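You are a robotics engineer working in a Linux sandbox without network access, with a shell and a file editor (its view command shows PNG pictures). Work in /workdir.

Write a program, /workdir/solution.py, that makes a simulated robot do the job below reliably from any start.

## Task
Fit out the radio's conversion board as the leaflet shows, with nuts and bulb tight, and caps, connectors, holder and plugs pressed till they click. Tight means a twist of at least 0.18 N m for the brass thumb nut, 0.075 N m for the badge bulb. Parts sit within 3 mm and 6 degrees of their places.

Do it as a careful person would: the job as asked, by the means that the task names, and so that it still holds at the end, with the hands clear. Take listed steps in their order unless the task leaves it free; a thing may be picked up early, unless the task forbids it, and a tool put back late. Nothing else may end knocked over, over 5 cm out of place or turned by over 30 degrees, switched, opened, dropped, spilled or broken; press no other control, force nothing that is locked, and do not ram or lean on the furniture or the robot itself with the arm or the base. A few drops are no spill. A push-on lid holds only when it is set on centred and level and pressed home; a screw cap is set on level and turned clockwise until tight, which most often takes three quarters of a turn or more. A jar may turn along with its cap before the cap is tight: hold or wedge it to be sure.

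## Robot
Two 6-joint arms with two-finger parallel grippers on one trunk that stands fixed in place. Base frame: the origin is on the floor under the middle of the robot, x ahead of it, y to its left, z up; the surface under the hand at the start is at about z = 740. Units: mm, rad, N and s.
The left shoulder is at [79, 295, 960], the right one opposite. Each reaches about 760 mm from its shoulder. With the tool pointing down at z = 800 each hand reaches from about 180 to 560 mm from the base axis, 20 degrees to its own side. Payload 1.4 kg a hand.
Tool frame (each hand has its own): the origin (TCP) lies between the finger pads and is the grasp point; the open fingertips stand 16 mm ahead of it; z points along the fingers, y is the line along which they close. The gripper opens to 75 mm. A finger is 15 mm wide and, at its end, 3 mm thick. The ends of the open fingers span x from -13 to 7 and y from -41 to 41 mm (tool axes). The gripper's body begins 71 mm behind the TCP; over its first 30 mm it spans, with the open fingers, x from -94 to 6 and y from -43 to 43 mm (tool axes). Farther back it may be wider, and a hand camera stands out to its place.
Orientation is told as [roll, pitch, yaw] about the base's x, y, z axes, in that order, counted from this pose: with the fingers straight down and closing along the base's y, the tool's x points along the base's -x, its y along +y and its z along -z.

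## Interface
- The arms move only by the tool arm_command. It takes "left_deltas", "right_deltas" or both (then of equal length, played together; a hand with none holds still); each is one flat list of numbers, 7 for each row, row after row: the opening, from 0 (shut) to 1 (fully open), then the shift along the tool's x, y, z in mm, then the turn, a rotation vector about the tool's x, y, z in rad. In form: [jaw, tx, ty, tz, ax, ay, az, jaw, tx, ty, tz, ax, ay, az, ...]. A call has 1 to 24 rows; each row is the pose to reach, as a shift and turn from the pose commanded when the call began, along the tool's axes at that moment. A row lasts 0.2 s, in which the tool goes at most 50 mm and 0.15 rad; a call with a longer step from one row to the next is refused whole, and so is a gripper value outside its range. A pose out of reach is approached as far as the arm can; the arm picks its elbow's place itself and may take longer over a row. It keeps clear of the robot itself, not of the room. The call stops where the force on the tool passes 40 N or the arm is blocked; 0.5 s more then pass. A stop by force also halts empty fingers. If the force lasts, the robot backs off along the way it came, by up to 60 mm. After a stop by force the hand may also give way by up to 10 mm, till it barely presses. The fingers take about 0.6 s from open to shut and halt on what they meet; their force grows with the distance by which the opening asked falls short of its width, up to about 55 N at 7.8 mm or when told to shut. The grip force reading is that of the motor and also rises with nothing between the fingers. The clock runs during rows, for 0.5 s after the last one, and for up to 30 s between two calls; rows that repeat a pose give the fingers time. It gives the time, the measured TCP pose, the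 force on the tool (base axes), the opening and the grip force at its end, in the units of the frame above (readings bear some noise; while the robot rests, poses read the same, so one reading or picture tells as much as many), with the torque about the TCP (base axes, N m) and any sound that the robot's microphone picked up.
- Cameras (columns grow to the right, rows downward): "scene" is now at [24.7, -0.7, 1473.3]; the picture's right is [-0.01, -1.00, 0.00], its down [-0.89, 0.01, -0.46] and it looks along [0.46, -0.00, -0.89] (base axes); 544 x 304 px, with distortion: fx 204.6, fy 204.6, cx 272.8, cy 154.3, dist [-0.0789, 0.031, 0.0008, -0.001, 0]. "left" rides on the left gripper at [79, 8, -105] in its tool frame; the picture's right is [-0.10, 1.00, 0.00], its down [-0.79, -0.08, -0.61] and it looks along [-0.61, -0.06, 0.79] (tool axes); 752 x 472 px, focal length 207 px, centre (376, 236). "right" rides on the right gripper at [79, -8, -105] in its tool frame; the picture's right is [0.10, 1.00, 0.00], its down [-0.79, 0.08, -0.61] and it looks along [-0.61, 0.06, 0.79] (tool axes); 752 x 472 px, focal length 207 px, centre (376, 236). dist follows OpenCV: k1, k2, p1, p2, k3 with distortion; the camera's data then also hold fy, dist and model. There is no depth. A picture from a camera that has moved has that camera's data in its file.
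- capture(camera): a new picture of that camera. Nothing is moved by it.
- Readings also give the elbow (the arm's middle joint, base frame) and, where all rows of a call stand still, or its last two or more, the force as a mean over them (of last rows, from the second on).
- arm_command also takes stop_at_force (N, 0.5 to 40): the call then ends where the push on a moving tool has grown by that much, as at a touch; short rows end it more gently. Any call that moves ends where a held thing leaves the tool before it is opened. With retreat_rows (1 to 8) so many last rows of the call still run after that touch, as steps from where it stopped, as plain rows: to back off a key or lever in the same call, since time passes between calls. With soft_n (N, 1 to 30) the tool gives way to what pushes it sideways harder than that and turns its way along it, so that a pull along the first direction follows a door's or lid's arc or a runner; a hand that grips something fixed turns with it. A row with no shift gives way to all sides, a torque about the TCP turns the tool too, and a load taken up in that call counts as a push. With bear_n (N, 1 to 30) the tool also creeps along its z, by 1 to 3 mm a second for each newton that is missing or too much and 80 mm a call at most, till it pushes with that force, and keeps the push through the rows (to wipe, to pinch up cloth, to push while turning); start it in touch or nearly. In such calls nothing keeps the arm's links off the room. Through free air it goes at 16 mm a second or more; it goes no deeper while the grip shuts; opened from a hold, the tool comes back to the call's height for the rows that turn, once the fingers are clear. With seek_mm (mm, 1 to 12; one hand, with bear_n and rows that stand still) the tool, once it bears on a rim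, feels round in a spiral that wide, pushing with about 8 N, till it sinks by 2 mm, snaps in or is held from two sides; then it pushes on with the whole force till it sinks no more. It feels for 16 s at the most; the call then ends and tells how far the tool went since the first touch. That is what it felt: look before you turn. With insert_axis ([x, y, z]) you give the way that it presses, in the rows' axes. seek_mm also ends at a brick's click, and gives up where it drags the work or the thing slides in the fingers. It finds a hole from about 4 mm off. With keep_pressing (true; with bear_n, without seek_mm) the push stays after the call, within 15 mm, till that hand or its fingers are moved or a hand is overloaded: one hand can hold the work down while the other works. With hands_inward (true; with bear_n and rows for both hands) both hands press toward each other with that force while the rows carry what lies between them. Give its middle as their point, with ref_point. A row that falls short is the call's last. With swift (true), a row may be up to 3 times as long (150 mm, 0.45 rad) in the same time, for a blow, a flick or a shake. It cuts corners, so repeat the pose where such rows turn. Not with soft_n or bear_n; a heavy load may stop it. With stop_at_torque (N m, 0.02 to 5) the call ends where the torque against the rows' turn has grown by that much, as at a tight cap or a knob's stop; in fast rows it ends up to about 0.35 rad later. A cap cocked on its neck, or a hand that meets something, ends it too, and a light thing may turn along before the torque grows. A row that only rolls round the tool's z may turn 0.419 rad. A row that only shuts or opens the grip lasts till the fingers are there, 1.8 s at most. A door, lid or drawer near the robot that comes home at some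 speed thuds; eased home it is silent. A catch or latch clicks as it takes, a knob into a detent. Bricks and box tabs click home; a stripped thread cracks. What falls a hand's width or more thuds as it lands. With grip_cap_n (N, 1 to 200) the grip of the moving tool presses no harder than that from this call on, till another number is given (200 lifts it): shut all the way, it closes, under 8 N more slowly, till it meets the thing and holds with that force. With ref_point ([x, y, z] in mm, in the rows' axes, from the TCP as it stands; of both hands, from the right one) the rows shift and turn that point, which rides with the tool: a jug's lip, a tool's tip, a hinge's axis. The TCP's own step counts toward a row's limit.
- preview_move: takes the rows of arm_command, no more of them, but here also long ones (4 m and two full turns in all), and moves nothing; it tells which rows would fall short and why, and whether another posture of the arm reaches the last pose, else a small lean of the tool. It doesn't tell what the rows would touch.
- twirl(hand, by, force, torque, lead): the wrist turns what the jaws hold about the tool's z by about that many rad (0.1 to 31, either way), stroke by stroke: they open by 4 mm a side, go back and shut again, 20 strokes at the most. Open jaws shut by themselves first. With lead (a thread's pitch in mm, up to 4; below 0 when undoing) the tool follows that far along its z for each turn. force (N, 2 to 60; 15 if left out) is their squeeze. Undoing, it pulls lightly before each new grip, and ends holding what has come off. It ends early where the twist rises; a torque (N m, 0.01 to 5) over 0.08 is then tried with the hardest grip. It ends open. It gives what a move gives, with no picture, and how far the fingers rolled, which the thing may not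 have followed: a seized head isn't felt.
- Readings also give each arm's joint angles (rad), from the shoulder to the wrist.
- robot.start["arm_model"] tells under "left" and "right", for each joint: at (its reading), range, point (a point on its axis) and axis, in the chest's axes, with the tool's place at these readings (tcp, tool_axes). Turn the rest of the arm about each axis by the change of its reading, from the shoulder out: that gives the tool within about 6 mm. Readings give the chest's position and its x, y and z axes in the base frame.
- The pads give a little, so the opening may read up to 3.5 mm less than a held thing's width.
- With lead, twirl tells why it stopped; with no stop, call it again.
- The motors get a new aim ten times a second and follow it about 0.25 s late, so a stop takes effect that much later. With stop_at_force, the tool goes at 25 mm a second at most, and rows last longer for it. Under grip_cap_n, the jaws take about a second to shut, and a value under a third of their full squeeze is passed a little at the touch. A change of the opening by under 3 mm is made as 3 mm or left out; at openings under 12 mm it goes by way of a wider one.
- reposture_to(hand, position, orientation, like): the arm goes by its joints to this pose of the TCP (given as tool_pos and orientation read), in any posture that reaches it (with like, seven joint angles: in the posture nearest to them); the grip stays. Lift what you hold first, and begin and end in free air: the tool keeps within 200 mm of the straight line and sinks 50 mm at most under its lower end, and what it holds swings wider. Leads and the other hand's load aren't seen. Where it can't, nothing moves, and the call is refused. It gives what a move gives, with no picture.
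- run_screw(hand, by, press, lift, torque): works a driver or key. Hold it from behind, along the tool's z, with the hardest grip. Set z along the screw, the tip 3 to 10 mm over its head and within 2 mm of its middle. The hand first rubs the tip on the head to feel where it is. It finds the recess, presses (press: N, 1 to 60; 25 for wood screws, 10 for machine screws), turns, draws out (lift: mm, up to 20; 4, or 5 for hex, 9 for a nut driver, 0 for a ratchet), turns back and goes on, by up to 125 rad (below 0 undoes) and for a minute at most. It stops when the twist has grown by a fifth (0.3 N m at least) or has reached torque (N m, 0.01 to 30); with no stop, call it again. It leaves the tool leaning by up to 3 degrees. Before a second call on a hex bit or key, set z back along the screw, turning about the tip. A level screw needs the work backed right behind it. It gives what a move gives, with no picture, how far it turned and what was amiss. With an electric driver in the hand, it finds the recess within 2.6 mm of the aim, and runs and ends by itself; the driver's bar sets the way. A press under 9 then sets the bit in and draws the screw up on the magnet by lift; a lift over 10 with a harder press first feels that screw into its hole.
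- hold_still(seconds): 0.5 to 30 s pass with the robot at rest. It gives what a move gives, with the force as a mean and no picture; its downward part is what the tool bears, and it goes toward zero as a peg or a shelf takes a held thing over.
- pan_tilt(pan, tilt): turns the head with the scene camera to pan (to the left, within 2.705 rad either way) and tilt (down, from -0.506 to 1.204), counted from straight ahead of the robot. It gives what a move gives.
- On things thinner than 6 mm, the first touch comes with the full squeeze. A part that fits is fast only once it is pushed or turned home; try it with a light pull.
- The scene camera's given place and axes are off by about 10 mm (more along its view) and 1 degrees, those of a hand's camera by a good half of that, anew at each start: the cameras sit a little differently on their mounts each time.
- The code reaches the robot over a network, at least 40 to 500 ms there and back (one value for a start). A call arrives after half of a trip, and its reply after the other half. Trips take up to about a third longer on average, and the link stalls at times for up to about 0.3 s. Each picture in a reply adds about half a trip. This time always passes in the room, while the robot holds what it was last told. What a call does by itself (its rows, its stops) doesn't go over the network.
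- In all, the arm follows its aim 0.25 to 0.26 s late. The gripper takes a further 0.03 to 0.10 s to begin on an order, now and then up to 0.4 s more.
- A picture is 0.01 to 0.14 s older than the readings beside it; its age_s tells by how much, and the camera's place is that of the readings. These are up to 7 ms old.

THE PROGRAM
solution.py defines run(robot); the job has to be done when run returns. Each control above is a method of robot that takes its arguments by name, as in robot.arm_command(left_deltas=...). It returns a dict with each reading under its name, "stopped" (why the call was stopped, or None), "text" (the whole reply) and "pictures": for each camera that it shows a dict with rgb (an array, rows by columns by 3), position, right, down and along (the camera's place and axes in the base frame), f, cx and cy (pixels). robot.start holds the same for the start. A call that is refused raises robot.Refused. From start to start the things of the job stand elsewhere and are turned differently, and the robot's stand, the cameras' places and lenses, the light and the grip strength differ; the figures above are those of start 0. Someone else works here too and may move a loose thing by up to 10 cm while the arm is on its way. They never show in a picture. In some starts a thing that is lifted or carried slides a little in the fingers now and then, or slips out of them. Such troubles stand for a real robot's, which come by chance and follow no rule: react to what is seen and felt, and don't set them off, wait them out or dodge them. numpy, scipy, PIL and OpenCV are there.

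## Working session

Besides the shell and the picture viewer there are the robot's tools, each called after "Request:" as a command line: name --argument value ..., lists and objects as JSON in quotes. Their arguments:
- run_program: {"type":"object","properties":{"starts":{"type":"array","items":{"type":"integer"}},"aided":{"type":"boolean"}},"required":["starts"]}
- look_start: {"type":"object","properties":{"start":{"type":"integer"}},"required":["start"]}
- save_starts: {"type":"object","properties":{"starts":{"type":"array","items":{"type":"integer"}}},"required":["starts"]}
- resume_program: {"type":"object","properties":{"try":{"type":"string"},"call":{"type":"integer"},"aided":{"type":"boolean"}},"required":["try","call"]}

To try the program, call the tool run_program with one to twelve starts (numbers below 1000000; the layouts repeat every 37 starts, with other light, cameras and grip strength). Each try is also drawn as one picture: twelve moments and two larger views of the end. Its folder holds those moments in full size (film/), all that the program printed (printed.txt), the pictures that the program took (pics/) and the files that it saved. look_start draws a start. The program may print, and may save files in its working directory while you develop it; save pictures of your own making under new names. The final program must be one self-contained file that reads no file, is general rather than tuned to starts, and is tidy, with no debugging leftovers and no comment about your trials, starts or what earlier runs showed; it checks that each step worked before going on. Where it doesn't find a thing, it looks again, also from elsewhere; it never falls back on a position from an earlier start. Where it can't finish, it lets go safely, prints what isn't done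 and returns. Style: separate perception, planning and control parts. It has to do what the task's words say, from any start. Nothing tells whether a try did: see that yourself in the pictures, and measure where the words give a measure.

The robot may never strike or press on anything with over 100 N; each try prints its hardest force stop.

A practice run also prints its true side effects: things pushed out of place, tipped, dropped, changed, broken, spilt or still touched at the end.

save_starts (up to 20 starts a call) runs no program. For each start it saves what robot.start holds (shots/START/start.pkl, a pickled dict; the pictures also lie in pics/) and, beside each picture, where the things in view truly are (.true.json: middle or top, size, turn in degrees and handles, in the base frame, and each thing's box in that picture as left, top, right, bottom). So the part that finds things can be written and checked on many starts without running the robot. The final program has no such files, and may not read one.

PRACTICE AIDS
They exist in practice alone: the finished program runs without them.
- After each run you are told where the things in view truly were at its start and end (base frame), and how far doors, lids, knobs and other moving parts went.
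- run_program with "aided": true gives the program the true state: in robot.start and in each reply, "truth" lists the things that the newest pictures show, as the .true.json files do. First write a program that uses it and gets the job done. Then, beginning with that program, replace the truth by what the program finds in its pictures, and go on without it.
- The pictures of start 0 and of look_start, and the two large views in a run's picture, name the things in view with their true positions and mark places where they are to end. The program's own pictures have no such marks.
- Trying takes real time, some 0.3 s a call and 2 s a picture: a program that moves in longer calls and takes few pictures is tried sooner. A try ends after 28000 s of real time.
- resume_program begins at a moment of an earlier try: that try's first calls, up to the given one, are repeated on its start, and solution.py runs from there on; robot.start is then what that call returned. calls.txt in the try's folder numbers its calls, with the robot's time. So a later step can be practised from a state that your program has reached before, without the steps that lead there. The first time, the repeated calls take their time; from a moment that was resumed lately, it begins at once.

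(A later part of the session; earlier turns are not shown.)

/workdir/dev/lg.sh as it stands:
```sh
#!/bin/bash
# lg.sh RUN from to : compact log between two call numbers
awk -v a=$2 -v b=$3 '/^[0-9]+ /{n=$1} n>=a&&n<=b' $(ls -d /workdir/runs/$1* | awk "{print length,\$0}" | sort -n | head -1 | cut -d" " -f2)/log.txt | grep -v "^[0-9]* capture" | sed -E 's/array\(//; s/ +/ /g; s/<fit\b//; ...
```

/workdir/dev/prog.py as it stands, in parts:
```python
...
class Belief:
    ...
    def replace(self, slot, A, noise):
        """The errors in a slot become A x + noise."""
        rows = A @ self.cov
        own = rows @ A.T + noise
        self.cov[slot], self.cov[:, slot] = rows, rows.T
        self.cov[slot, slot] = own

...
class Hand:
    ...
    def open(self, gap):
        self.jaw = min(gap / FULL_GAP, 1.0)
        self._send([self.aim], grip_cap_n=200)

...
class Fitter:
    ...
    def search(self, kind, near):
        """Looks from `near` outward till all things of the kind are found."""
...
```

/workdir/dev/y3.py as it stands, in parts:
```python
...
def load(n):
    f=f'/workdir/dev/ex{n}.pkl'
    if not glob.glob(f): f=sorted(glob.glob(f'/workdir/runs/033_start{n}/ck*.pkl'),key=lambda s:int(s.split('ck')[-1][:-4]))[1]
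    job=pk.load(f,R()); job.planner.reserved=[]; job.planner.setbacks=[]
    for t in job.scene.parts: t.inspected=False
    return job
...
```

```bash
cd /workdir && dev/lg.sh 039_start167 535 562 130 | tail -42; dev/lg.sh 039_start151 66 86 130 | head -40
```

```text
 RESTS [0.03 0.14 0.31 0.48 0.16 0.07] 
CHECKPOINT 536
STEP fit 11 power supply
537 856s l travel<observe<cord_by 20 [607.9 269.3 836.4] F [2.6 -0.4 2. ]  gap 74.9 0.0
 fit board 314 0.89 9 [1.4 1.2 2.9 -0. -0.2 -0. ]
 CORD False
 LEG power supply [628. 315. 756.] left yaw -70 tilt 36 askew 75.0 lean 0.11 axis [-0.32 0.94 0.11]
539 863s l travel<pick<fetch 13 [634.3 285.9 802.5] F [-6.6 -1.3 1.9]  gap 74.9 0.1
 fit board 324 0.81 4 [-1.6 -1.7 0.4 -0.2 -0. -0.2]
 fit power supply 409 0.58 1 [0. 0.2 0.2 0.4 -0.1 0.1]
 fit power supply 411 0.58 1 [0. 0.9 0.3 0.2 -0.1 0.1]
541 865s l glide<pick<fetch 3 [634.3 280. 787.2] F [0.2 0.1 2.2]  gap 74.9 0.1
542 866s l glide<pick<fetch 3 [634.1 281.6 771.8] F [0. 0.1 1.7]  gap 74.9 0.1
 fit board 211 0.84 6 [0.3 1.6 -0.7 -0.1 0. 0.3]
 fit power supply 392 0.58 5 [-0.7 0.2 -0.4 -0.2 -0.2 0.2]
544 868s l settle<pick<fetch 3 [632.6 283.3 768.3] F [-2.4 -0.8 2.5]  gap 74.9 0.0
545 870s l close<pick<fetch 2 [634.7 284.3 769.7] F [-3.23 -0.3 2.77]  gap 43.6 55.8
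546 871s l glide<rise<pick 3 [632.6 284. 789.2] F [11.3 1.5 -3.9]  gap 43.6 55.8
 fit power supply 329 0.61 2 [3.3 -0.7 1.5 -0. 3. -1.8]
 fit power supply 329 0.60 2 [3.3 -0.7 1.5 -0. 3. -1.8]
 fit power supply 329 0.60 2 [3.3 -0.7 1.5 -0. 3. -1.8]
548 877s l travel<lay<fetch 19 [393.9 -166. 795.4] F [-0.1 -0.8 -0.3]  gap 43.2 54.6
 fit power supply 344 0.38 22 [-0.1 0.3 0. -0.6 -0.7 -0. ]
 fit power supply 385 0.58 21 [0.5 -0.9 -1.2 -1.7 -0.9 -0.3]
 fit power supply 385 0.58 10 [0.6 -0.9 -1.2 -1.7 -1. -0.3]
550 879s l glide<lay<fetch 4 [397.1 -163.2 773.5] F [-1.4 1.1 0.5]  gap 43.2 53.8
551 880s l glide<lay<fetch 3 [395.8 -165.1 770.3] F [-4.5 6. 2.5]  gap 43.2 53.7
552 881s l open<let_go<lay 1 [397.1 -167.3 771.1] F [-4.31 5.9 2.11]  gap 52.2 0.2
553 883s l glide<withdraw<let_go 4 [398.3 -161.4 799.4] F [4.1 -5.8 -3.2]  gap 52.2 0.1
 fit power supply 391 0.69 2 [-0.1 -0.7 1.2 -0.4 0.5 -0.7]
555 888s l park<travel<observe 21 [291.8 479.3 995.1] F [2.4 1.9 0.4]  gap 74.9 0.0
556 891s r travel<observe<cord_by 11 [412.2 -175.8 833. ] F [2.3 0.2 1.1]  gap 74.9 0.0
 fit board 858 0.11 2 [-1.9 1. -0.9 -0.1 0.1 0.3]
 fit board 881 0.17 35 [-6.4 -10. -1.5 -0.1 0.2 3.4]
 fit board 895 0.96 1 [-14.4 -16.9 -0.7 -0.1 0. 8.3]
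 CORD False
 LEG power supply [382. -129. 756.] left yaw -77 tilt 25 -> yaw -82 tilt 25 final lean 0.00 width 43
558 896s r park<travel<pick 11 [292.2 -497.5 1001.6] F [1.9 -1.3 0.2]  gap 74.9 0.1
559 901s l travel<pick<fetch 20 [380. -114.2 802. ] F [-1. 0.1 1.7]  gap 56.9 0.0
 fit power supply 301 0.87 1 [0.7 0.1 0.4 -0.1 -0. 0.1]
561 902s l glide<pick<fetch 3 [383.9 -111.1 788.5] F [-3.6 3.9 0.8]  gap 56.9 0.1
562 904s l glide<pick<fetch 3 [383.6 -111.8 772.8] F [-4.4 4.5 1.3]  gap 56.9 0.0
66 117s r park<travel<pick 12 [284.3 -482.5 997.1] F [-2. 2. -3.]  gap 74.6 0.1
67 121s l travel<pick<move 19 [656.1 31.5 782.6] F [2.7 0. 1.2]  gap 37.9 0.0
 fit board 345 0.59 29 [-0. 0.8 5.1 -0. -0.4 -0.5]
 fit board 542 0.24 26 [6.1 -10. 1.3 -0.5 0.1 -1.2]
 fit board 986 0.08 17 [20.2 -41.2 -3.2 0.7 0.1 -0.6]
 fit board 345 0.59 29 [-0. 0.8 5.1 -0. -0.4 -0.5]
 fit cap 70 0.96 5 [2.5 0.8 0.4 -0.4 -0.4 -2.7]
69 124s l glide<pick<move 3 [656.4 29.7 766.8] F [3. -2. 0.3]  gap 37.9 0.1
70 125s l glide<pick<move 3 [655.9 29.4 753.5] F [-4.9 2.5 4.8]  gap 37.9 0.2
 fit board 697 0.35 29 [-1.4 -0.6 0.8 -0.1 -0.2 -0.8]
 fit board 799 0.20 10 [3.5 1.2 1.6 0.1 0.2 -1.2]
 fit board 1435 0.11 12 [12.4 -62.2 -1.9 0. 0.2 -0.5]
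 fit board 697 0.35 29 [-1.4 -0.6 0.8 -0.1 -0.2 -0.8]
 fit cap 73 0.87 4 [0.4 -1.6 0.4 0. -0.1 -0. ]
72 128s l settle<pick<move 4 [654.8 27. 752.6] F [-8.5 4.5 7.1]  gap 37.9 0.0
73 130s l settle<pick<move 4 [655.3 27.1 753.2] F [4.4 -1.4 6.2]  gap 37.9 0.0
74 131s l settle<pick<move 4 [655.2 26.9 752.6] F [-5.9 5. 6.2]  gap 37.9 0.1
75 133s l settle<pick<move 4 [655. 26.6 752.8] F [-9.1 5.9 7.3]  gap 37.9 0.1
 TROUBLE the fingers do not get down round the cap
76 134s l open<recover<do 1 [656.3 28.2 753.2] F [-6.08 5.41 7.15]  gap 44.7 0.0
77 135s l glide<recover<do 6 [655.6 29.5 791.4] F [-0.1 -0.3 -1.1]  gap 44.9 0.1
78 140s l park<travel<observe 18 [281.2 473. 1001.4] F [3.4 1.8 1.2]  gap 74.9 0.0
79 143s r travel<observe<regain_board 16 [482.7 19.3 988.8] F [3.3 2.3 2.2]  gap 74.6 0.0
 fit board 618 0.85 12 [4.4 1.1 1.1 0.1 -0.2 -0.4]
 LEG cap [668. 24. 746.] right yaw 63 tilt 50 askew 50.5 lean -0.25 axis [0.25 0.53 0.81]
81 147s r travel<pick<move 8 [659.4 29.5 794.5] F [-0.4 -0.6 2.9]  gap 50.5 0.1
 fit board 736 0.60 9 [-1.3 2.4 0.8 0.3 -0.3 0.1]
 fit cap 63 0.94 5 [-0.6 2.9 -0.6 -0.3 -0.2 0.3]
83 148s r glide<pick<move 3 [654.5 35.2 778.1] F [-6.9 -4.3 1.4]  gap 50.5 0.0
84 150s r glide<pick<move 3 [655.5 35.6 767.4] F [-5.4 -1.9 7.2]  gap 50.5 0.5
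 fit board 493 0.44 14 [0. 0.7 -0.5 -0.8 0.7 -0.3]
 fit board 324 0.18 131 [-0.9 0.3 8.4 0.4 -0.3 -0.2]
 fit board 313 0.28 145 [-3.3 5.8 8.9 0.4 -0.4 1.1]
 fit board 493 0.44 14 [0. 0.7 -0.5 -0.8 0.7 -0.3]
 fit cap 65 0.90 4 [0.7 4. -1.6 -0.6 -0.3 0.2]
86 152s r settle<pick<move 4 [655.3 36. 767.3] F [-11.9 -7.8 9.2]  gap 50.7 0.1
```

```bash
cd /workdir && grep -h -E "^fit 1[89]" runs/039_start1{65,61,58}/sum.txt | cut -c1-200; n=$(grep -E "^fit 19" runs/039_start165/sum.txt | awk '{print $4}'); dev/lg.sh 039_start165 $((n+8)) $((n+75)) 130 | grep -v -E "fit (board|ampl)|^ at " | head -90
```

```text
fit 18 lamp holder 1018 l l
fit 19 bulb 1086 [1089: the bulb is not where it was] s ~ l m m m m ~ m m [1174: the bulb does not go in] ~ l m
fit 18 lamp holder 850
fit 19 bulb 878 r l ~ m m m m
fit 18 lamp holder 898 l ~ ~ m m m ~ m m m [1021: the lamp holder does not go in] l
fit 19 bulb 1059 r m
1095 1642s l park<travel<observe 16 [298.3 479.2 998.5] F [0. -0.3 -0.4]  gap 74.9 0.1
1096 1646s r travel<observe<search 13 [497.5 -425.5 927.6] F [-3.3 0.5 -1.5]  gap 74.9 0.1
1097 1649s r travel<observe<search 13 [619.7 -144.5 807.3] F [7.4 3.8 -1.6]  gap 74.9 0.0
1099 1651s r travel<observe<search 5 [577.5 -178.1 792.9] F [4.7 3.8 -1.2]  gap 74.9 0.0
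1101 1656s r travel<observe<search 21 [728.5 -174.5 852.9] F [-8.8 -1.5 -0.1]  gap 74.9 0.0
1103 1658s r travel<observe<search 5 [723. -316.5 882.4] F [10.2 -1.3 -1.6]  gap 74.9 0.0
1105 1660s r travel<observe<inspect 5 [718.7 -226.6 814. ] F [-10.5 0.4 0.9]  gap 74.9 0.1
 LEG bulb [708. -221. 751.] right yaw 8 tilt 45 -> yaw 15 tilt 45 [462. -63. 751.] width 22.4
1107 1664s r travel<pick<fetch 5 [696.1 -237.5 798.5] F [-8.1 -1. 2.6]  gap 37.0 0.1
 fit bulb 116 0.75 9 [-2.1 -1.8 -2.3 -0.2 1. 0.6]
1109 1665s r glide<pick<fetch 3 [695.8 -238. 782.4] F [-6. -0.9 1.4]  gap 37.0 0.1
1110 1666s r glide<pick<fetch 3 [697. -236.9 770.3] F [-9. 0.2 3.8]  gap 36.7 0.1
 fit bulb 108 0.83 5 [-1. -0.1 1.3 -0.1 0.8 0.4]
1112 1668s r settle<pick<fetch 4 [697. -237.3 770.3] F [1.8 -0.3 4.7]  gap 36.7 0.2
1113 1669s r settle<pick<fetch 4 [696.7 -237.2 770.1] F [-4.9 -0.4 4.5]  gap 37.0 0.1
1114 1671s r settle<pick<fetch 4 [697.6 -236.5 769.8] F [-9.4 -1.7 5.9]  gap 36.7 0.2
1115 1672s r settle<pick<fetch 4 [696.9 -237. 769. ] F [-9.8 -0.4 6.3]  gap 36.7 0.1
1116 1674s r close<pick<fetch 2 [697.7 -237.1 769.6] F [-3.83 -0.6 5.61]  gap 20.6 15.9
1117 1675s r glide<rise<pick 3 [694.2 -236.9 787.5] F [1.9 -0.1 -2.3]  gap 20.6 16.2
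 fit bulb 92 0.51 3 [-3.7 -0.8 0.3 -0.2 1.2 0. ]
 fit bulb 94 0.48 3 [-4.5 -0.9 0.8 -0.1 0.9 -0.1]
 fit bulb 102 0.41 3 [-5. -1. 0.4 -0.6 3.4 -0.1]
1119 1678s r travel<lay<fetch 11 [425.2 -74.7 790.5] F [1.1 -1. 2.3]  gap 20.6 16.1
 fit bulb 90 0.53 4 [-4. -1.3 0.7 -0.3 1. 0.1]
 fit bulb 90 0.60 4 [-3.8 -1.2 0.5 -0.4 1.6 0.1]
 fit bulb 94 0.61 2 [-3.4 -1.1 0.2 -0.9 3.4 0. ]
 SLID
1121 1680s r glide<lay<fetch 3 [424.5 -71.3 773.1] F [-1. -2.1 1.8]  gap 20.6 16.1
1122 1681s r glide<lay<fetch 3 [426. -70.2 769.8] F [-1.3 -1.9 2.2]  gap 20.6 15.8
1123 1682s r open<let_go<lay 1 [426.3 -69.7 769.9] F [-1.93 -1.49 1.79]  gap 29.5 0.0
1124 1684s r glide<withdraw<let_go 4 [416.2 -70.4 796.4] F [4.4 1.8 -4.4]  gap 29.5 0.0
 fit bulb 118 0.71 1 [-2.3 0.4 0.8 -0.1 0.4 -0.1]
 LEG bulb [433. -70. 751.] left yaw -165 tilt -35 -> yaw -15 tilt 55 final lean -0.00 width 22.4
1126 1688s r park<travel<pick 15 [281.1 -497.2 998.7] F [-3.1 2.8 -2.7]  gap 74.9 0.1
1127 1692s l travel<pick<fetch 16 [488.3 273.7 904.7] F [-5.1 1.5 -0.8]  gap 36.0 0.0
1128 1696s l travel<pick<fetch 15 [415.4 -90. 793.6] F [-1.5 4.1 2. ]  gap 36.0 0.0
 fit bulb 80 0.88 2 [-1.3 -1.4 -0.6 -0. 0.1 -0.1]
1130 1697s l glide<pick<fetch 3 [418.7 -88.3 778.5] F [-0.7 0.4 2.1]  gap 36.0 0.2
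1131 1698s l glide<pick<fetch 3 [418.3 -88.3 762.1] F [-3.1 6.2 3.1]  gap 36.0 0.1
 fit bulb 92 0.87 1 [-0.2 -0.2 -0.2 0. -0. -0.3]
1133 1700s l close<pick<fetch 2 [419.6 -88.3 762.5] F [-1.19 1.56 1.43]  gap 20.6 16.1
1134 1702s l glide<rise<pick 3 [419.7 -88.8 783.9] F [-2.2 3.2 0.4]  gap 20.6 16.2
 fit bulb 65 0.76 0 [0.1 -0. -0.4 -0. 0. -0.1]
1136 1706s l travel<come_over 14 [522.7 -14.4 865.1] F [-2.1 1.2 -1.5]  gap 20.6 15.3
1137 1709s l travel<come_over 13 [634.4 55.4 876.8] F [-4. 1.9 2.1]  gap 20.6 15.5
 fit bulb 58 0.67 1 [3.1 -1. -0.4 -0.1 -0.1 -0. ]
 fit bulb 62 0.63 1 [2.8 -0.9 -0.5 -0.1 -0.2 -0. ]
 fit bulb 60 0.58 1 [2.8 -0.9 -0.4 -0.5 -2. -0. ]
1139 1710s l glide<come_over 3 [633.6 50.7 861.9] F [-6.5 2.8 1.2]  gap 20.6 16.3
 fit bulb 57 0.65 1 [3. -1.1 -0.3 0.2 -0.1 -0. ]
 fit bulb 57 0.63 1 [2.9 -1. -0.4 0.2 -0.1 0. ]
 fit bulb 58 0.66 1 [3. -1.1 -0.4 -0.1 -1. 0. ]
 seen [0.1 0.1 29.4 0.1 0. -0. ] slid [-2.1 1. -1. ] sd [0.3 0.9] 
1141 1712s l glide 3 [634. 51.1 853.4] F [-5.5 3.5 1.1]  gap 20.6 15.9
 fit bulb 57 0.63 1 [2.4 -0.9 -0.2 0.2 -0.1 0. ]
 fit bulb 57 0.63 1 [2.5 -0.9 -0.2 0.2 -0.1 0. ]
 fit bulb 57 0.63 1 [2.6 -0.9 -0.2 0.1 -0.3 0. ]
 seen [0.5 -0.5 20.9 0. 0. 0. ] slid [-2.1 1.1 -1. ] sd [0.3 0.9] 
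1143 1714s l glide 4 [636. 53.2 847.1] F [-3.2 0.6 3.1]  gap 20.6 15.4
1144 1715s l glide 3 [637.2 50.9 846.5] F [-2.4 0.2 5.4]  gap 20.6 16.1
 MISSED [0.39 -0.67] next [-0.5 0.5]
1145 1716s l glide 4 [634.7 53.8 854.7] F [-1.2 0.8 -1.2]  gap 20.6 15.4
1146 1717s l glide 2 [634.2 53.6 853.5] F [3.6 -1.9 0.8]  gap 20.6 15.7
 fit bulb 61 0.70 2 [0.8 -0.3 0.1 0.2 -0. -0. ]
 seen [-0. 0.1 21.5 -0. -0. 0. ] slid [-2.2 1.1 -1. ] sd [0.3 0.9] 
1148 1719s l glide 4 [637.2 51.2 847. ] F [-4.4 2.2 0.7]  gap 20.6 16.0
1149 1720s l glide 3 [637.5 51.7 845.1] F [-3.7 1.3 1.7]  gap 20.6 15.6
 MISSED [-0. 0.12] next [-1.5 0.5]
1150 1721s l glide 4 [632.8 53. 854.6] F [4.8 -2.5 -1.8]  gap 20.6 16.5
1151 1722s l glide 2 [631.7 53.4 852. ] F [1.9 -1.1 0.6]  gap 20.6 15.8
 fit bulb 60 0.56 1 [1. -0.4 -0. 0.2 -0. -0. ]
 fit bulb 58 0.52 0 [1.7 -0.6 0.2 0.2 -0. -0. ]
 fit bulb 65 0.50 2 [0.4 -0.2 0.3 2.1 6.9 -0.1]
 seen [-2.3 0.7 19.5 0.1 -0. -0. ] slid [-2.3 1.1 -1. ] sd [0.3 0.9] 
1153 1724s l settle 4 [632.4 54.4 853.7] F [-1.4 1. 0. ]  gap 20.6 15.5
1154 1725s l glide 4 [635. 51.6 849.5] F [-5. 3. 4.3]  gap 20.6 15.7
1155 1726s l glide 3 [637.4 50.8 848.5] F [-2.3 1.5 4.7]  gap 20.6 15.9
 MISSED [-1.88 1.11] next [2. 0.]
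1156 1728s l glide 4 [636.6 52.8 854.5] F [-4. 1. -0.3]  gap 20.6 15.8
1157 1729s l glide 2 [635.7 52.5 853.5] F [0.9 -0.2 1.4]  gap 20.6 16.3
 fit bulb 64 0.52 0 [-0.8 0.2 0.1 0. -0. 0. ]
 fit bulb 58 0.59 0 [1.1 -0.4 0.4 0. -0.1 0. ]
 fit bulb 68 0.59 4 [-0.7 0.2 1.2 3. 10.9 -0.1]
 seen [1.7 -0.6 21.6 -0.1 0. -0. ] slid [-2.3 1.1 -1.1] sd [0.3 0.9] 
1159 1731s l settle 4 [636.5 53.4 853.3] F [0.8 0.2 1.5]  gap 20.6 16.2
1160 1732s l glide 4 [638.1 52. 848.7] F [-2.4 0.6 3.1]  gap 20.6 16.3
1161 1733s l glide 3 [640.7 51.1 847.2] F [-2.2 0.2 4.3]  gap 20.6 15.9
 MISSED [2.19 -0.89] next [-1.5 -0.5]
```

```bash
cd /workdir/dev && cat sw.py | head -30; python sw.py 039_start165:1135:90 039_start165:1140:90 039_start165:1142:90 039_start165:1147:90 039_start165:1158:90 039_start165:1163:90
```

```text
"""sw.py RUN:n:span ... : plain + overlay panels"""
from sv import *
ps=[]
for a in sys.argv[1:]:
    r,n,span=a.split(':'); p=panel(r,n,float(span),440); ps.append(p)
cv2.imwrite('/workdir/v/a.png',grid(ps,3))Traceback (most recent call last):
  File "/workdir/dev/sw.py", line 5, in <module>
    r,n,span=a.split(':'); p=panel(r,n,float(span),440); ps.append(p)
                             ~~~~~^^^^^^^^^^^^^^^^^^^^^
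  File "/workdir/dev/sv.py", line 10, in panel
    s,im,v=load(run,n); bodies=[(pk.KN[k].solids,M) for k,M,h in s['things']]; g=gripper_bodies(s['tool'],s['gap'])
           ~~~~^^^^^^^
  File "/workdir/dev/sv.py", line 7, in load
    d=min(glob.glob(f'/workdir/runs/{run}*'),key=len); s=pickle.load(open(f'{d}/st/{n}.pkl','rb')); im=cv2.imread(f'{d}/st/{n}.jpg')
                                                                     ~~~~^^^^^^^^^^^^^^^^^^^^^^^^
FileNotFoundError: [Errno 2] No such file or directory: '/workdir/runs/039_start165/st/1163.pkl'
```

View /workdir/v/a.png

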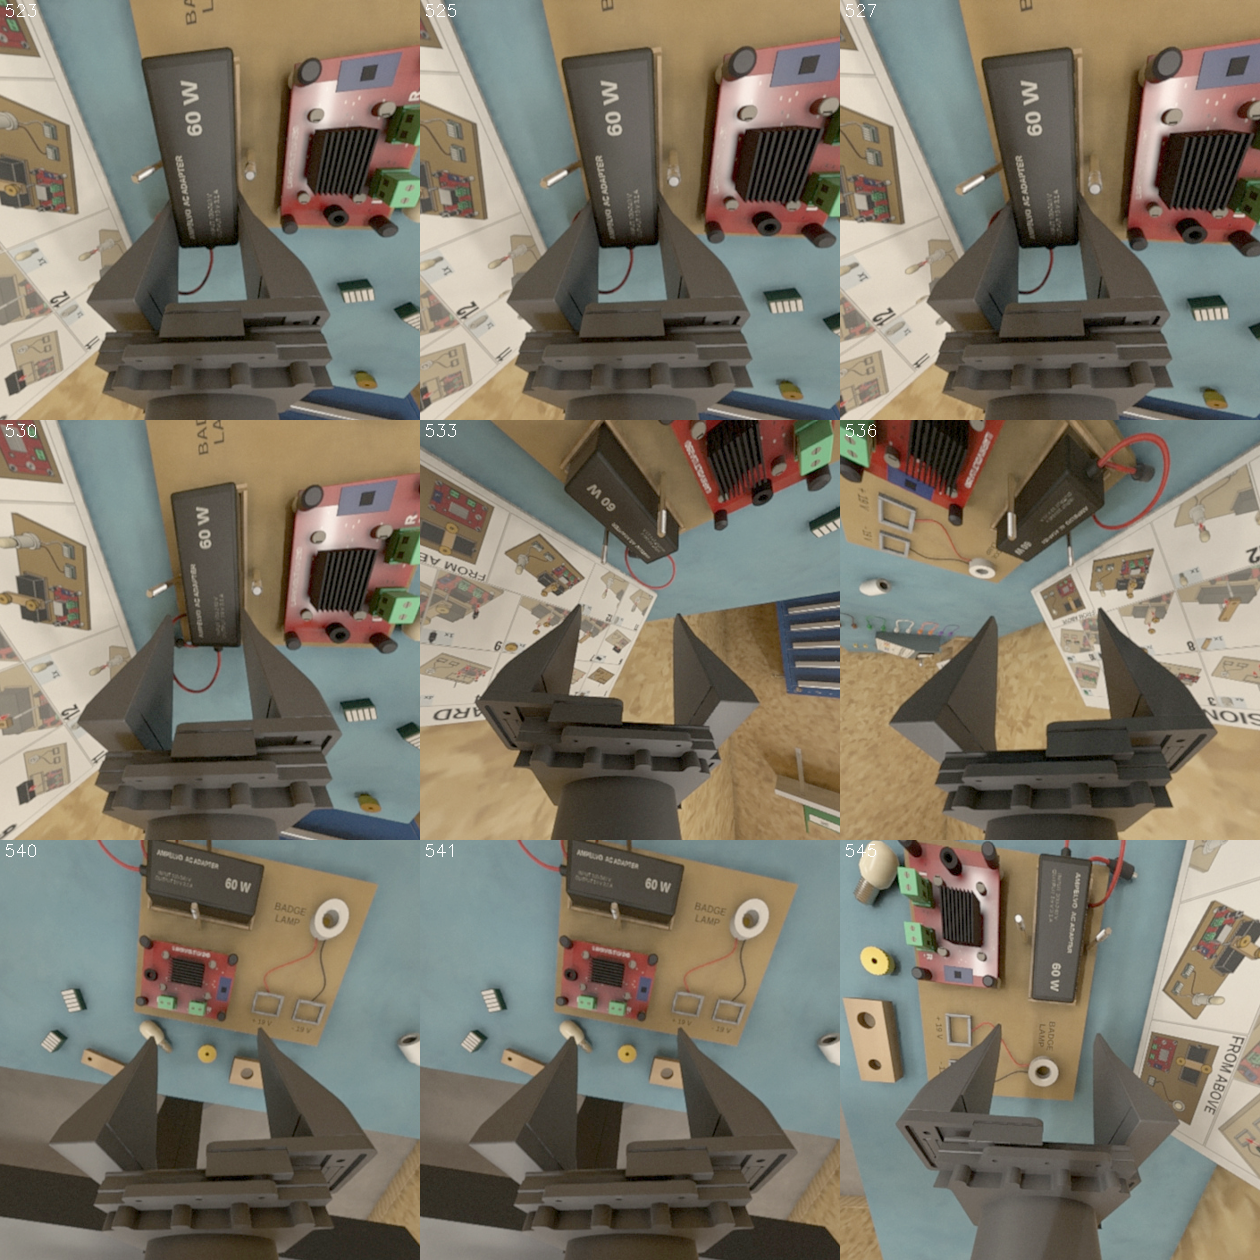

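```bash
cd /workdir/dev && python sw.py 039_start165:1135:130 039_start165:1140:130 039_start165:1142:130 039_start165:1147:130 039_start165:1152:130 039_start165:1158:130
```

```text
(no output)
```

View /workdir/v/a.png

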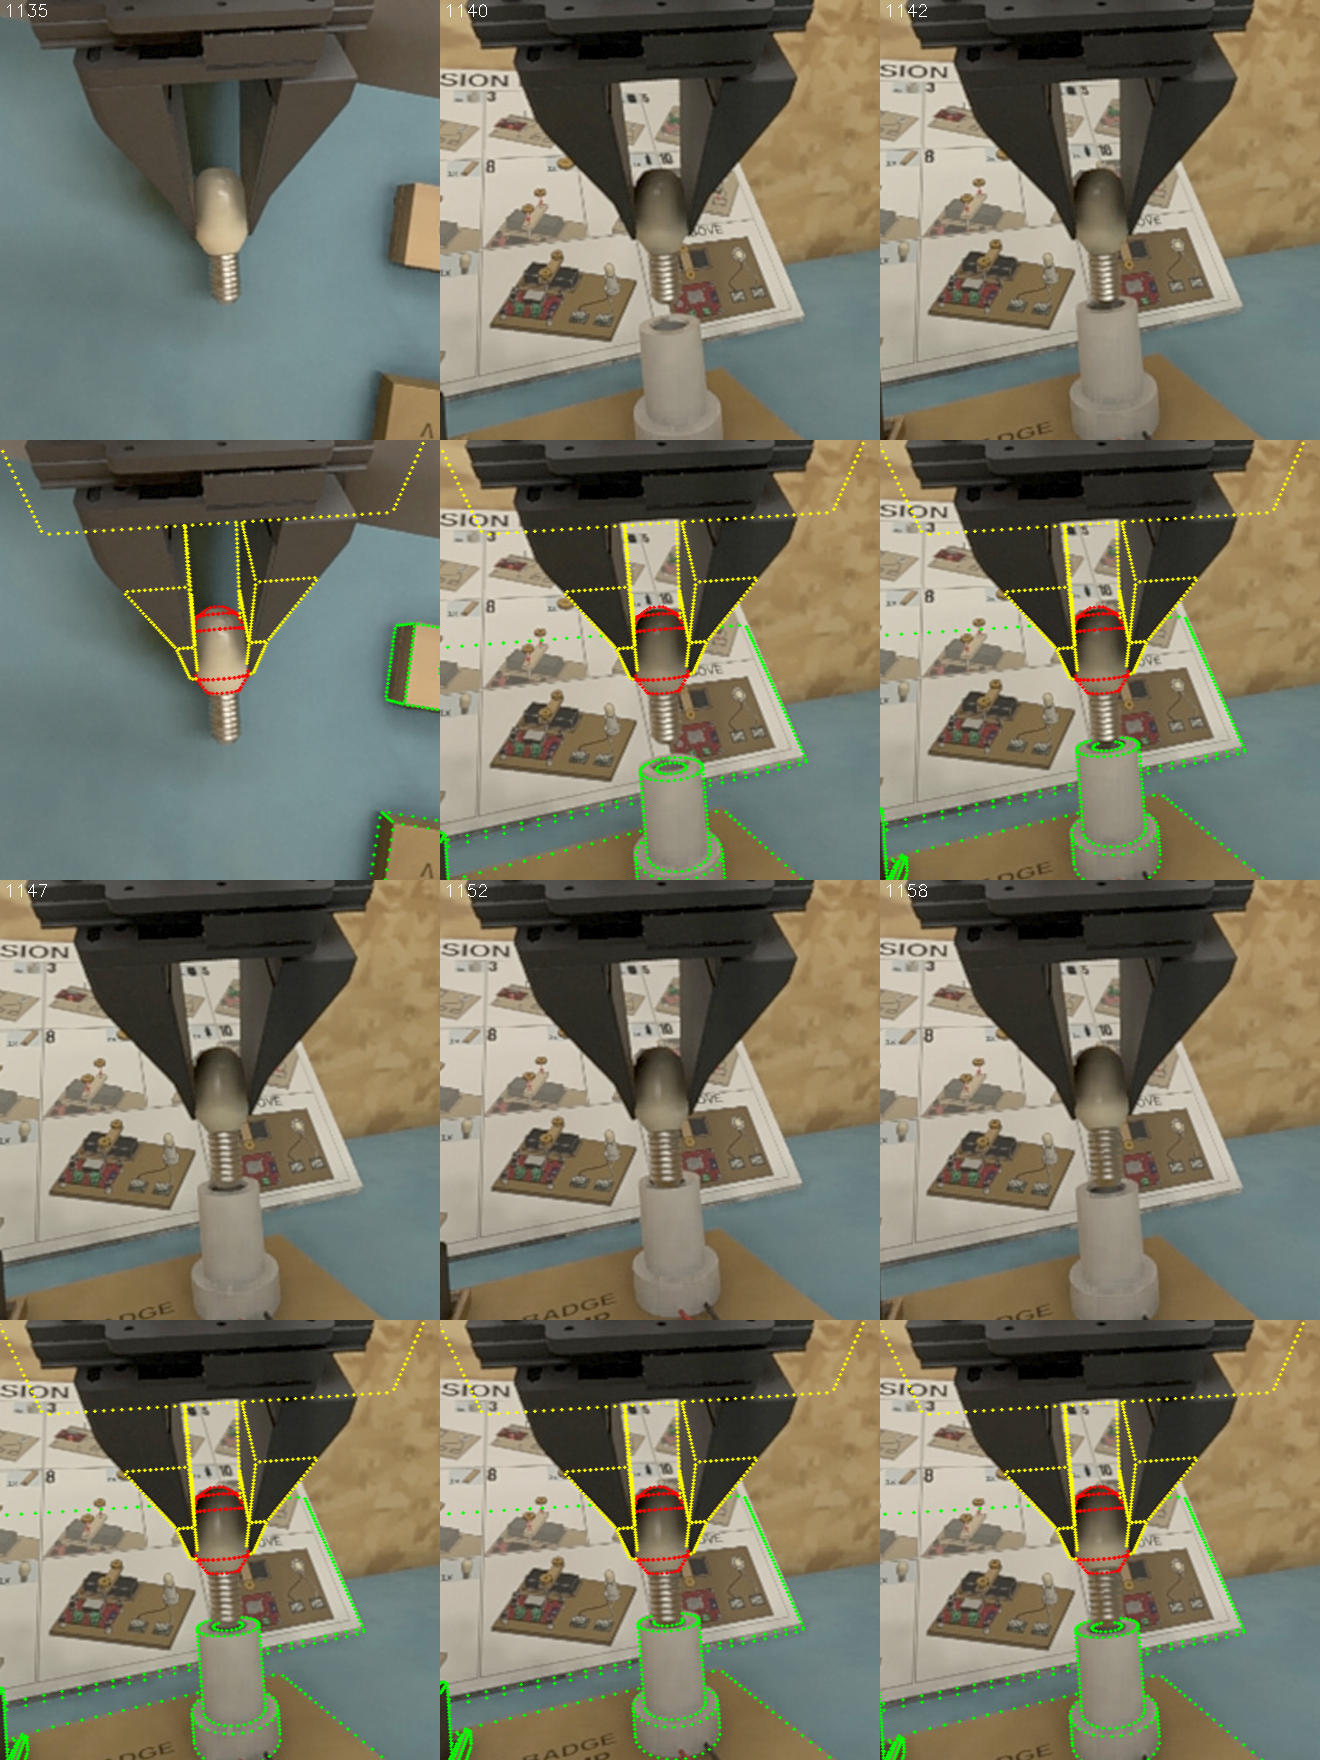

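```bash
cd /workdir && grep -n -B1 -A8 "'seen\|\"seen\| seen " dev/harness.py | head -40; grep -n "' at\|\" at\|MISSED" dev/harness.py; ls dev/*.py | tr '\n' ' '
```

```text
77:wrap(RimSearch,'missed',lambda r,s,at: (log('   MISSED',at,'next',s.aim),STAT.append('m')))
dev/ar.py dev/bm.py dev/bt.py dev/c1.py dev/c10.py dev/c11.py dev/c12.py dev/c13.py dev/c14.py dev/c15.py dev/c16.py dev/c2.py dev/c3.py dev/c4.py dev/c5.py dev/c6.py dev/c7.py dev/c8.py dev/c9.py dev/cf.py dev/cr.py dev/cr2.py dev/cr3.py dev/cz.py dev/dims.py dev/e1.py dev/ed.py dev/h1.py dev/h2.py dev/h3.py dev/h4.py dev/harness.py dev/kin.py dev/lo.py dev/m1.py dev/mp.py dev/p1.py dev/p2.py dev/p3.py dev/p4.py dev/p5.py dev/p6.py dev/p7.py dev/pk.py dev/prog.py dev/q1.py dev/q2.py dev/q3.py dev/q4.py dev/rs.py dev/sd.py dev/sv.py dev/sw.py dev/sx.py dev/sy.py dev/sz.py dev/t1.py dev/t10.py dev/t11.py dev/t12.py dev/t13.py dev/t14.py dev/t15.py dev/t2.py dev/t3.py dev/t4.py dev/t5.py dev/t6.py dev/t7.py dev/t8.py dev/t9.py dev/tr.py dev/u1.py dev/u2.py dev/u3.py dev/u4.py dev/u5.py dev/vis.py dev/vw.py dev/w1.py dev/w10.py dev/w11.py dev/w12.py dev/w13.py dev/w14.py dev/w15.py dev/w16.py dev/w17.py dev/w2.py dev/w3.py dev/w4.py dev/w5.py dev/w6.py dev/w7.py dev/w8.py dev/w9.py dev/x1.py dev/x2.py dev/x3.py dev/x4.py dev/x5.py dev/y1.py dev/y2.py dev/y3.py dev/y4.py dev/y5.py dev/y6.py dev/y7.py dev/z1.py dev/z2.py dev/z3.py dev/z4.py 
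```

```bash
cd /workdir && sed -n 1,140p dev/harness.py | cut -c1-260
```

```text
"""dev wrapper: logging, checkpoints"""
import sys,os,time,pickle,inspect
sys.path.insert(0,'/workdir/dev')
import prog,pk
from prog import *
np.set_printoptions(precision=2,suppress=True,linewidth=200)
LOG=open('log.txt','w',buffering=1)
def log(*a): print(*a,file=LOG)
class Rob:
    IS_ROBOT=1
    def __init__(s,robot,n=0): s.r=robot; s.n=n; s.start=robot.start; s.Refused=robot.Refused; s.last=robot.start; s.recs=[]
    def __getattr__(s,name):
        def f(**kw):
            who=[fr.function for fr in inspect.stack(0)[1:11] if fr.function not in('_send','w','run','f','follow','trace','attempt','_listen','act')]
            try: r=getattr(s.r,name)(**kw)
            except s.Refused as e: s.n+=1; log(s.n,name,'REFUSED',e); raise
            s.n+=1; s.last=r; h='left' if 'left_deltas' in kw or kw.get('hand')=='left' else 'right'
            if name in('arm_command','twirl'):
                extra=[l for l in r['text'].split('\n') if not l.startswith(('left_','right_','chest','head','clock','left joints','right joints'))]
                log(s.n,f"{r['clock']:.0f}s",h[0],'<'.join(who[:3]),len(kw.get(h+'_deltas',[]))//7,np.array(r[h+'_tool_pos']),'F',np.array(r.get(h+'_mean force',r[h+'_force'])),'M',np.array(r[h+'_moment']),'gap',r[h+'_finger_gap'],r[h+'_grip_force'],*extra)
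            else: log(s.n,name,kw,'<'.join(who[1:4]))
            if 'truth' in r: s.truth=r['truth']
            return r
        return f
def wrap(cls,name,after):
    g=getattr(cls,name)
    def w(*a,**k):
        r=g(*a,**k); after(r,*a,**k); return r
    setattr(cls,name,w)
D=np.array([1,1,1,1/DEG,1/DEG,1/DEG])
_ms=Scene.measure
def measure(sc,v,t,*a,**k):
    f,ad=_ms(sc,v,t,*a,**k); fs=[fr.function for fr in inspect.stack(0)[1:4]]
    if not f or 'survey' in fs[:2] or '_settle' in fs or fs[1]=='track_around': return f,ad
    log('      fit',t.kind.name,f.count,f'{f.share:.2f} {f.surprise:.0f}',(f.move*D).round(1))
    def adopt():
        if fs[0]=='track_held' and a and a[0][2]: log('      SLID'); STAT.append('~')
        return ad()
    return f,adopt
Scene.measure=measure
def _look(v,h):
    v.n=h.robot.n; h.robot.view=v
    os.makedirs('st',exist_ok=True)
    pickle.dump(dict(cam=v.camera,arm=h.arm.name,tool=h.arm.pose,gap=h.arm.gap,things=[(t.kind.name,t.pose,isinstance(t.parent,Arm)) for t in h.scene.things],f=v.f,c=v.centre),open(f'st/{v.n}.pkl','wb'))
    cv2.imwrite(f'st/{v.n}.jpg',(np.exp(v.log)-20).clip(0,255).astype('u1')[...,::-1],[cv2.IMWRITE_JPEG_QUALITY,97,cv2.IMWRITE_JPEG_SAMPLING_FACTOR,cv2.IMWRITE_JPEG_SAMPLING_FACTOR_444])
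wrap(Hand,'look',_look)
def desc(T): return f'yaw {np.arctan2(-T[0,1],T[1,1])/DEG:.0f} tilt {tilt_of(T)/DEG:.0f}'
def _leg(l,j,f,t,*a,**k):
    if l.width is None: STAT.append('H'); return log('  LEG',t.kind.name,t.middle.round(),l.arm.name,desc(l.start@l.grasp),'askew',l.gap,'lean %.2f'%(l.start@l.grasp)[2,1],'axis',l.grasp[:3,1].round(2))
    log('  LEG',t.kind.name,t.middle.round(),l.arm.name,desc(l.start@l.grasp),'->',desc(l.end@l.grasp),'final lean %.2f'%l.lean[2,1] if l.lean is not None else l.end[:3,3].round(),'width',l.width)
wrap(Job,'plan',_leg)
wrap(Planner,'lead_in',lambda r,*a: r and (log('   LEAD IN'),STAT.append('^')))
def ck(job,rob): pk.save(job,f'ck{rob.n}.pkl'); log('CHECKPOINT',rob.n)
def resume(robot,path):
    rob=Rob(robot,int(path.split('ck')[-1].split('.')[0])); return pk.load('/workdir/runs/'+path,rob),rob


CUR=[None]
def where(place,th): return untwist(inv(aligned(th.kind,place.pose,th.pose))@th.pose)*D
def _wh(r,h,*a,**k):
    p=CUR[0]
    if p is not None and h.held is not None and h.held.kind is p.kind and norm(h.held.pose[:3,3]-p.pose[:3,3])<45: log('      at',where(p,h.held).round(1))
wrap(Hand,'_send',_wh)
wrap(Fitter,'_sight',lambda r,f,h,p: log('      seen',where(p,h.held).round(1),'slid',(untwist(h.held.local@h.leg.grasp,h.held.local[:3,3])*D)[[0,2,4]].round(1),'sd',np.sqrt(np.linalg.eigvalsh(h.held.doubt(p.host,h.held.pose[:3,3])[:2,:2])).round(1),tru(f.robo
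KEY={'spacer':'spacer','amplifier':'amplifier','cap':'cap','terminal block':'terminal','power supply':'supply','clamp bar':'bar','thumb nut':'nut','plug':'plug','lever connector':'lever','lamp holder':'holder','bulb':'bulb'}
def tru(rob,sc,th):
    T=getattr(rob,'__dict__').get('truth')
    if not T: return ''
    T=T if isinstance(T,list) else T.get('things',[])
    for b in T:
        if b['name']=='conversion board': rob.tb=b
    b=rob.__dict__.get('tb'); c=[t for t in T if KEY[th.kind.name] in t['name']]
    if not b or not c: return 'truth -'
    B=pose(rot('z',b['yaw']*DEG),(*b['centre'][:2],740)); mine=inv(sc.board.pose)@th.pose; W=B@mine; m=apply(W,th.kind.middle)
    t=min(c,key=lambda t:norm(t['centre']-m)); dy=(t['yaw']-np.arctan2(W[1,0],W[0,0])/DEG+90)%180-90
    return f"TRUE-err {((t['centre']-m)@B[:3,:3]).round(1)} tilt {t['tilt']} ({np.arccos(min(W[2,2],1))/DEG:.0f})"+(f' dyaw {dy:.0f}' if th.kind.turns else '')
wrap(RimSearch,'missed',lambda r,s,at: (log('   MISSED',at,'next',s.aim),STAT.append('m')))
wrap(Job,'confirm',lambda r,j,p: log('   RESTS',where(p,p.part),tru(j.fitter.robot,j.scene,p.part)))
wrap(Planner,'stroke',lambda r,*a: log('  STROKE',r[0].name,len(r[1]),desc(a[2]@r[1][0])))
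wrap(Fitter,'screw',lambda r,f,p,n: (log('   SCREWED',r,round(p.turns,2)),STAT.append(f'{p.turns:.2f}')))
wrap(Fitter,'press_home',lambda r,f,p,*a: (log('   POKED',r),STAT.append(f'poke{r:d}')))
wrap(Fitter,'lay',lambda *a: STAT.append('l'))
wrap(Fitter,'drag',lambda r,f,t,*a: (STAT.append('D'),log('   DRAGGED',t.known,t.middle.round())))
wrap(Fitter,'cord_by',lambda r,f,t: (r and STAT.append('CORD'),log('   CORD',r)))
wrap(Planner,'drag',lambda r,p,t: r and log('  LEG drag',t.middle.round(),r[0].name,(apply(r[1],(0,0,15))-t.middle).round(),'tilt',(np.arccos(-r[1][2,2])/DEG).round(),'room',r[0].reach(r[1])[1]))
wrap(Fitter,'search',lambda *a: STAT.append('s'))
_rv=Fitter.review
def review(f,things):
    def g():
        for t in things:
            if not t.inspected: STAT.append('r'); log('   REVIEW',t.kind.name,t.middle.round())
            yield t
    return _rv(f,g())
Fitter.review=review
STAT=[]; SUM=open('sum.txt','w',buffering=1)
_att=Job.attempt
def attempt(job,action,*args):
    rob=job.fitter.robot; p=args[0] if args and isinstance(args[0],Place) else None; CUR[0]=p; name=action.__name__+(f' {job.places.index(p)} {p.kind.name}' if p else ' '+args[0].name if args else ''); n0=rob.n; STAT.clear()
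    log('STEP',name)
    def act(*a):
        try: return action(*a)
        except Trouble as t: log('   TROUBLE',t); STAT.append(f'[{rob.n}: {str(t)[:70]}]'); raise
    try: return _att(job,act,*args)
    finally:
        if rob.n>n0: print(name,n0,*STAT,file=SUM); ck(job,rob)
Job.attempt=attempt
def start(): return int(os.getcwd().split('start')[-1])
def do(job,which,first=True):
    try:
        if first: job.attempt(job.fitter.find_board); job.attempt(job.fitter.explore); print('missing',[k.name for k in job.scene.missing()],file=SUM)
        if first=='g':
            job.attempt(job.complete)
            for action,*p in job.steps():
                if action==job.gather:
                    with suppress(Trouble): job.attempt(action,*p)
        dep={4:[0,1,2,3],5:[4],6:[4],7:[4],8:[4],9:[4],10:[4],12:[11],13:[12],14:[12],15:[4,11],19:[18]}; bad=set()
        for action,*p in job.steps():
            if not p or action==job.gather: continue
            p=p[0]; i=job.places.index(p)
            if action==job.clear_cord:
                if 11 in which and 11 not in bad and not job.places[12].part:
                    with suppress(Trouble): job.attempt(action,p)
                continue
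            if i in bad or bad&set(dep.get(i,[])): bad.add(i); continue
            if i in which and not (p.done and not p.kind.thread):
                try: job.attempt(action,p)
                except Trouble as t: print('FAILED',i,t); print('FAILED',i,file=SUM); bad.add(i)
    except Trouble as t: print('stopped',t)
    for h in job.fitter.hands.values(): job.fitter.park(h)
    print('cpu',round(time.process_time()),'calls',job.fitter.robot.n,'left',[i for i,p in enumerate(job.places) if not p.done and i in which],file=SUM)
```

```bash
cd /workdir/dev && cat > bb.py <<'E'
import sys,re,glob,pickle,numpy as np
np.set_printoptions(precision=1,suppress=True,linewidth=200)
kind=sys.argv[1]; rows=[]
for f in sorted(glob.glob('/workdir/runs/03[0-9]_*/log.txt')+glob.glob('/workdir/runs/04*_*/log.txt')):
    d=f[:-8]; L=open(f).read().split('\n'); on=False; miss=0; cap=None; leg=''
    for l in L:
        if l.startswith('STEP'): on=l.startswith('STEP fit') and l.endswith(kind); miss=0; cap=None
        if not on: continue
        if 'LEG' in l: leg=l; miss=0
        if 'MISSED' in l: miss+=1
        m=re.match(r'(\d+) capture.*_sight',l)
        if m: cap=int(m[1])
        if l.strip().startswith('seen'): seen=np.array(re.search(r'\[(.*?)\]',l)[1].split(),float)
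        m=re.match(r'(\d+) .* open<let_go',l)
        if m and cap and 'lay' not in l:
            try: s=pickle.load(open(f'{d}/st/{cap}.pkl','rb'))
            except Exception: continue
            P=[M for k,M,h in s['things'] if h][0]; T=s['tool']
            off=P[:3,:2]@seen[:2]; fw=-T[:3,0]*(1,1,0); fw/=np.linalg.norm(fw)
            t=re.findall(r'tilt (-?\d+)',leg)
            rows.append((int(t[-1]),int(t[0]),miss,off@fw,off@T[:3,1],seen[2],d[-13:]))
rows.sort()
for r in rows: print('%d (%d) m%d f%.1f s%.1f z%.1f'%r[:6],end=' | ')
E
python bb.py bulb
```

```text
-64 (25) m0 f-0.2 s-0.2 z5.5 | -45 (45) m0 f-0.7 s0.5 z4.9 | -45 (45) m0 f-0.5 s0.9 z4.8 | -45 (45) m0 f0.4 s-0.6 z5.0 | -45 (45) m0 f1.3 s0.5 z4.2 | -45 (45) m1 f0.5 s0.1 z4.0 | -45 (45) m2 f-0.4 s4.2 z7.4 | -45 (45) m2 f0.5 s0.6 z3.8 | -45 (45) m4 f1.5 s-1.1 z4.7 | -40 (50) m0 f-1.9 s0.7 z6.7 | -40 (50) m0 f-1.1 s0.1 z5.4 | -40 (50) m0 f-0.6 s1.2 z4.6 | -40 (50) m0 f-0.2 s0.7 z5.2 | -40 (50) m0 f-0.1 s-0.5 z6.1 | -40 (50) m0 f-0.1 s-0.8 z4.9 | -40 (50) m0 f0.0 s0.1 z4.1 | -40 (50) m0 f0.0 s0.4 z4.5 | -40 (50) m0 f0.3 s0.5 z4.7 | -40 (50) m0 f0.4 s2.4 z1.6 | -40 (50) m0 f0.5 s0.2 z4.2 | -40 (50) m0 f0.5 s0.0 z5.6 | -40 (50) m0 f0.7 s-0.2 z5.9 | -40 (50) m0 f0.7 s0.3 z4.3 | -40 (50) m0 f1.0 s0.6 z2.3 | -40 (50) m0 f1.1 s0.9 z3.9 | -40 (50) m0 f1.3 s0.9 z4.8 | -40 (50) m0 f1.7 s-0.1 z4.2 | -40 (50) m0 f2.7 s1.7 z4.7 | -40 (50) m1 f-1.2 s0.2 z5.2 | -40 (50) m1 f3.0 s-0.2 z4.4 | -40 (50) m4 f0.7 s0.6 z5.2 | -40 (50) m4 f3.7 s-0.6 z8.4 | 50 (-40) m0 f0.8 s0.3 z5.7 | 55 (-35) m0 f-0.5 s-0.3 z6.3 | 55 (-35) m0 f0.3 s0.1 z6.1 | 55 (-35) m0 f0.8 s0.9 z5.5 | 55 (-35) m0 f1.1 s-0.5 z6.2 | 55 (-35) m0 f1.1 s-0.0 z5.8 | 55 (-35) m0 f1.4 s-0.4 z5.8 | 55 (-35) m0 f2.2 s-0.9 z6.1 | 55 (-35) m1 f1.5 s-0.9 z5.7 | 
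```

```bash
cd /workdir/dev && cat > pr.py <<'E'
import sys,re,glob,pickle,numpy as np
out=[]
for f in sorted(glob.glob('/workdir/runs/03[3-9]_*/log.txt')+glob.glob('/workdir/runs/04*_*/log.txt')):
    d=f[:-8]; L=open(f).read().split('\n'); on=False
    for l in L:
        if l.startswith('STEP'): on=l.startswith('STEP clear_cord')
        m=re.match(r'(\d+) capture',l)
        if on and m: cap=int(m[1]); first=True
        if l.startswith('STEP fit 12'): on=2
        if on==2 and m:
            s=pickle.load(open(f'{d}/st/{m[1]}.pkl','rb')); T={k:M for k,M,h in s['things']}
            if 'plug' in T and 'power supply' in T:
                p=(np.linalg.inv(T['power supply'])@T['plug']@[0,0,20,1])[:3]-[-65,0,17]; out.append((int(np.hypot(*p[:2])),int(-p[0]),int(p[1]),d[-12:].replace('start','')))
            break
print(sorted(out))
E
python pr.py
```

```text
[(16, 11, 12, '039_151'), (56, 5, 56, '039_164'), (58, 56, 17, '/036_16'), (96, 83, 48, '/033_10'), (98, 84, 51, '039_158'), (103, 68, -77, '038_116'), (111, 99, -49, '039_165'), (115, 112, 22, '038_124'), (116, 114, 18, '039_161'), (121, 120, 19, '/036_13'), (125, 95, -81, '038_112'), (129, 129, 12, '/033_13'), (135, 85, -105, 's/036_5'), (136, 91, -101, '/036_19'), (137, 119, -68, '039_163'), (142, 140, 24, 's/033_3'), (144, 130, -63, '039_156'), (146, 121, -82, '039_167'), (149, 124, -83, '038_117'), (150, 139, -56, '039_166'), (151, 142, -50, '/036_18'), (151, 148, -26, '039_152'), (153, 128, -84, '039_162'), (153, 148, -39, '/033_11'), (155, 146, -52, '038_113'), (158, 154, -34, '/033_12'), (160, 146, -67, '/033_17'), (161, 159, 27, 's/036_0'), (162, 158, 34, '/036_15'), (163, 162, 17, '039_148'), (164, 160, -36, '038_123'), (166, 160, -43, '038_122'), (167, 157, -59, '038_118'), (167, 161, -45, '038_120'),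 (172, 159, -64, '/035_11'), (172, 171, -22, '038_115'), (177, 170, -50, '/036_11'), (182, 172, 58, '038_126'), (192, -41, 187, 's/036_3'), (192, 165, -98, 's/033_1'), (197, 188, -58, 's/033_8'), (199, 194, -41, '038_119'), (242, -222, 97, 's/033_0'), (283, 162, -232, 's/036_1'), (341, 339, 43, 's/033_5')]
```

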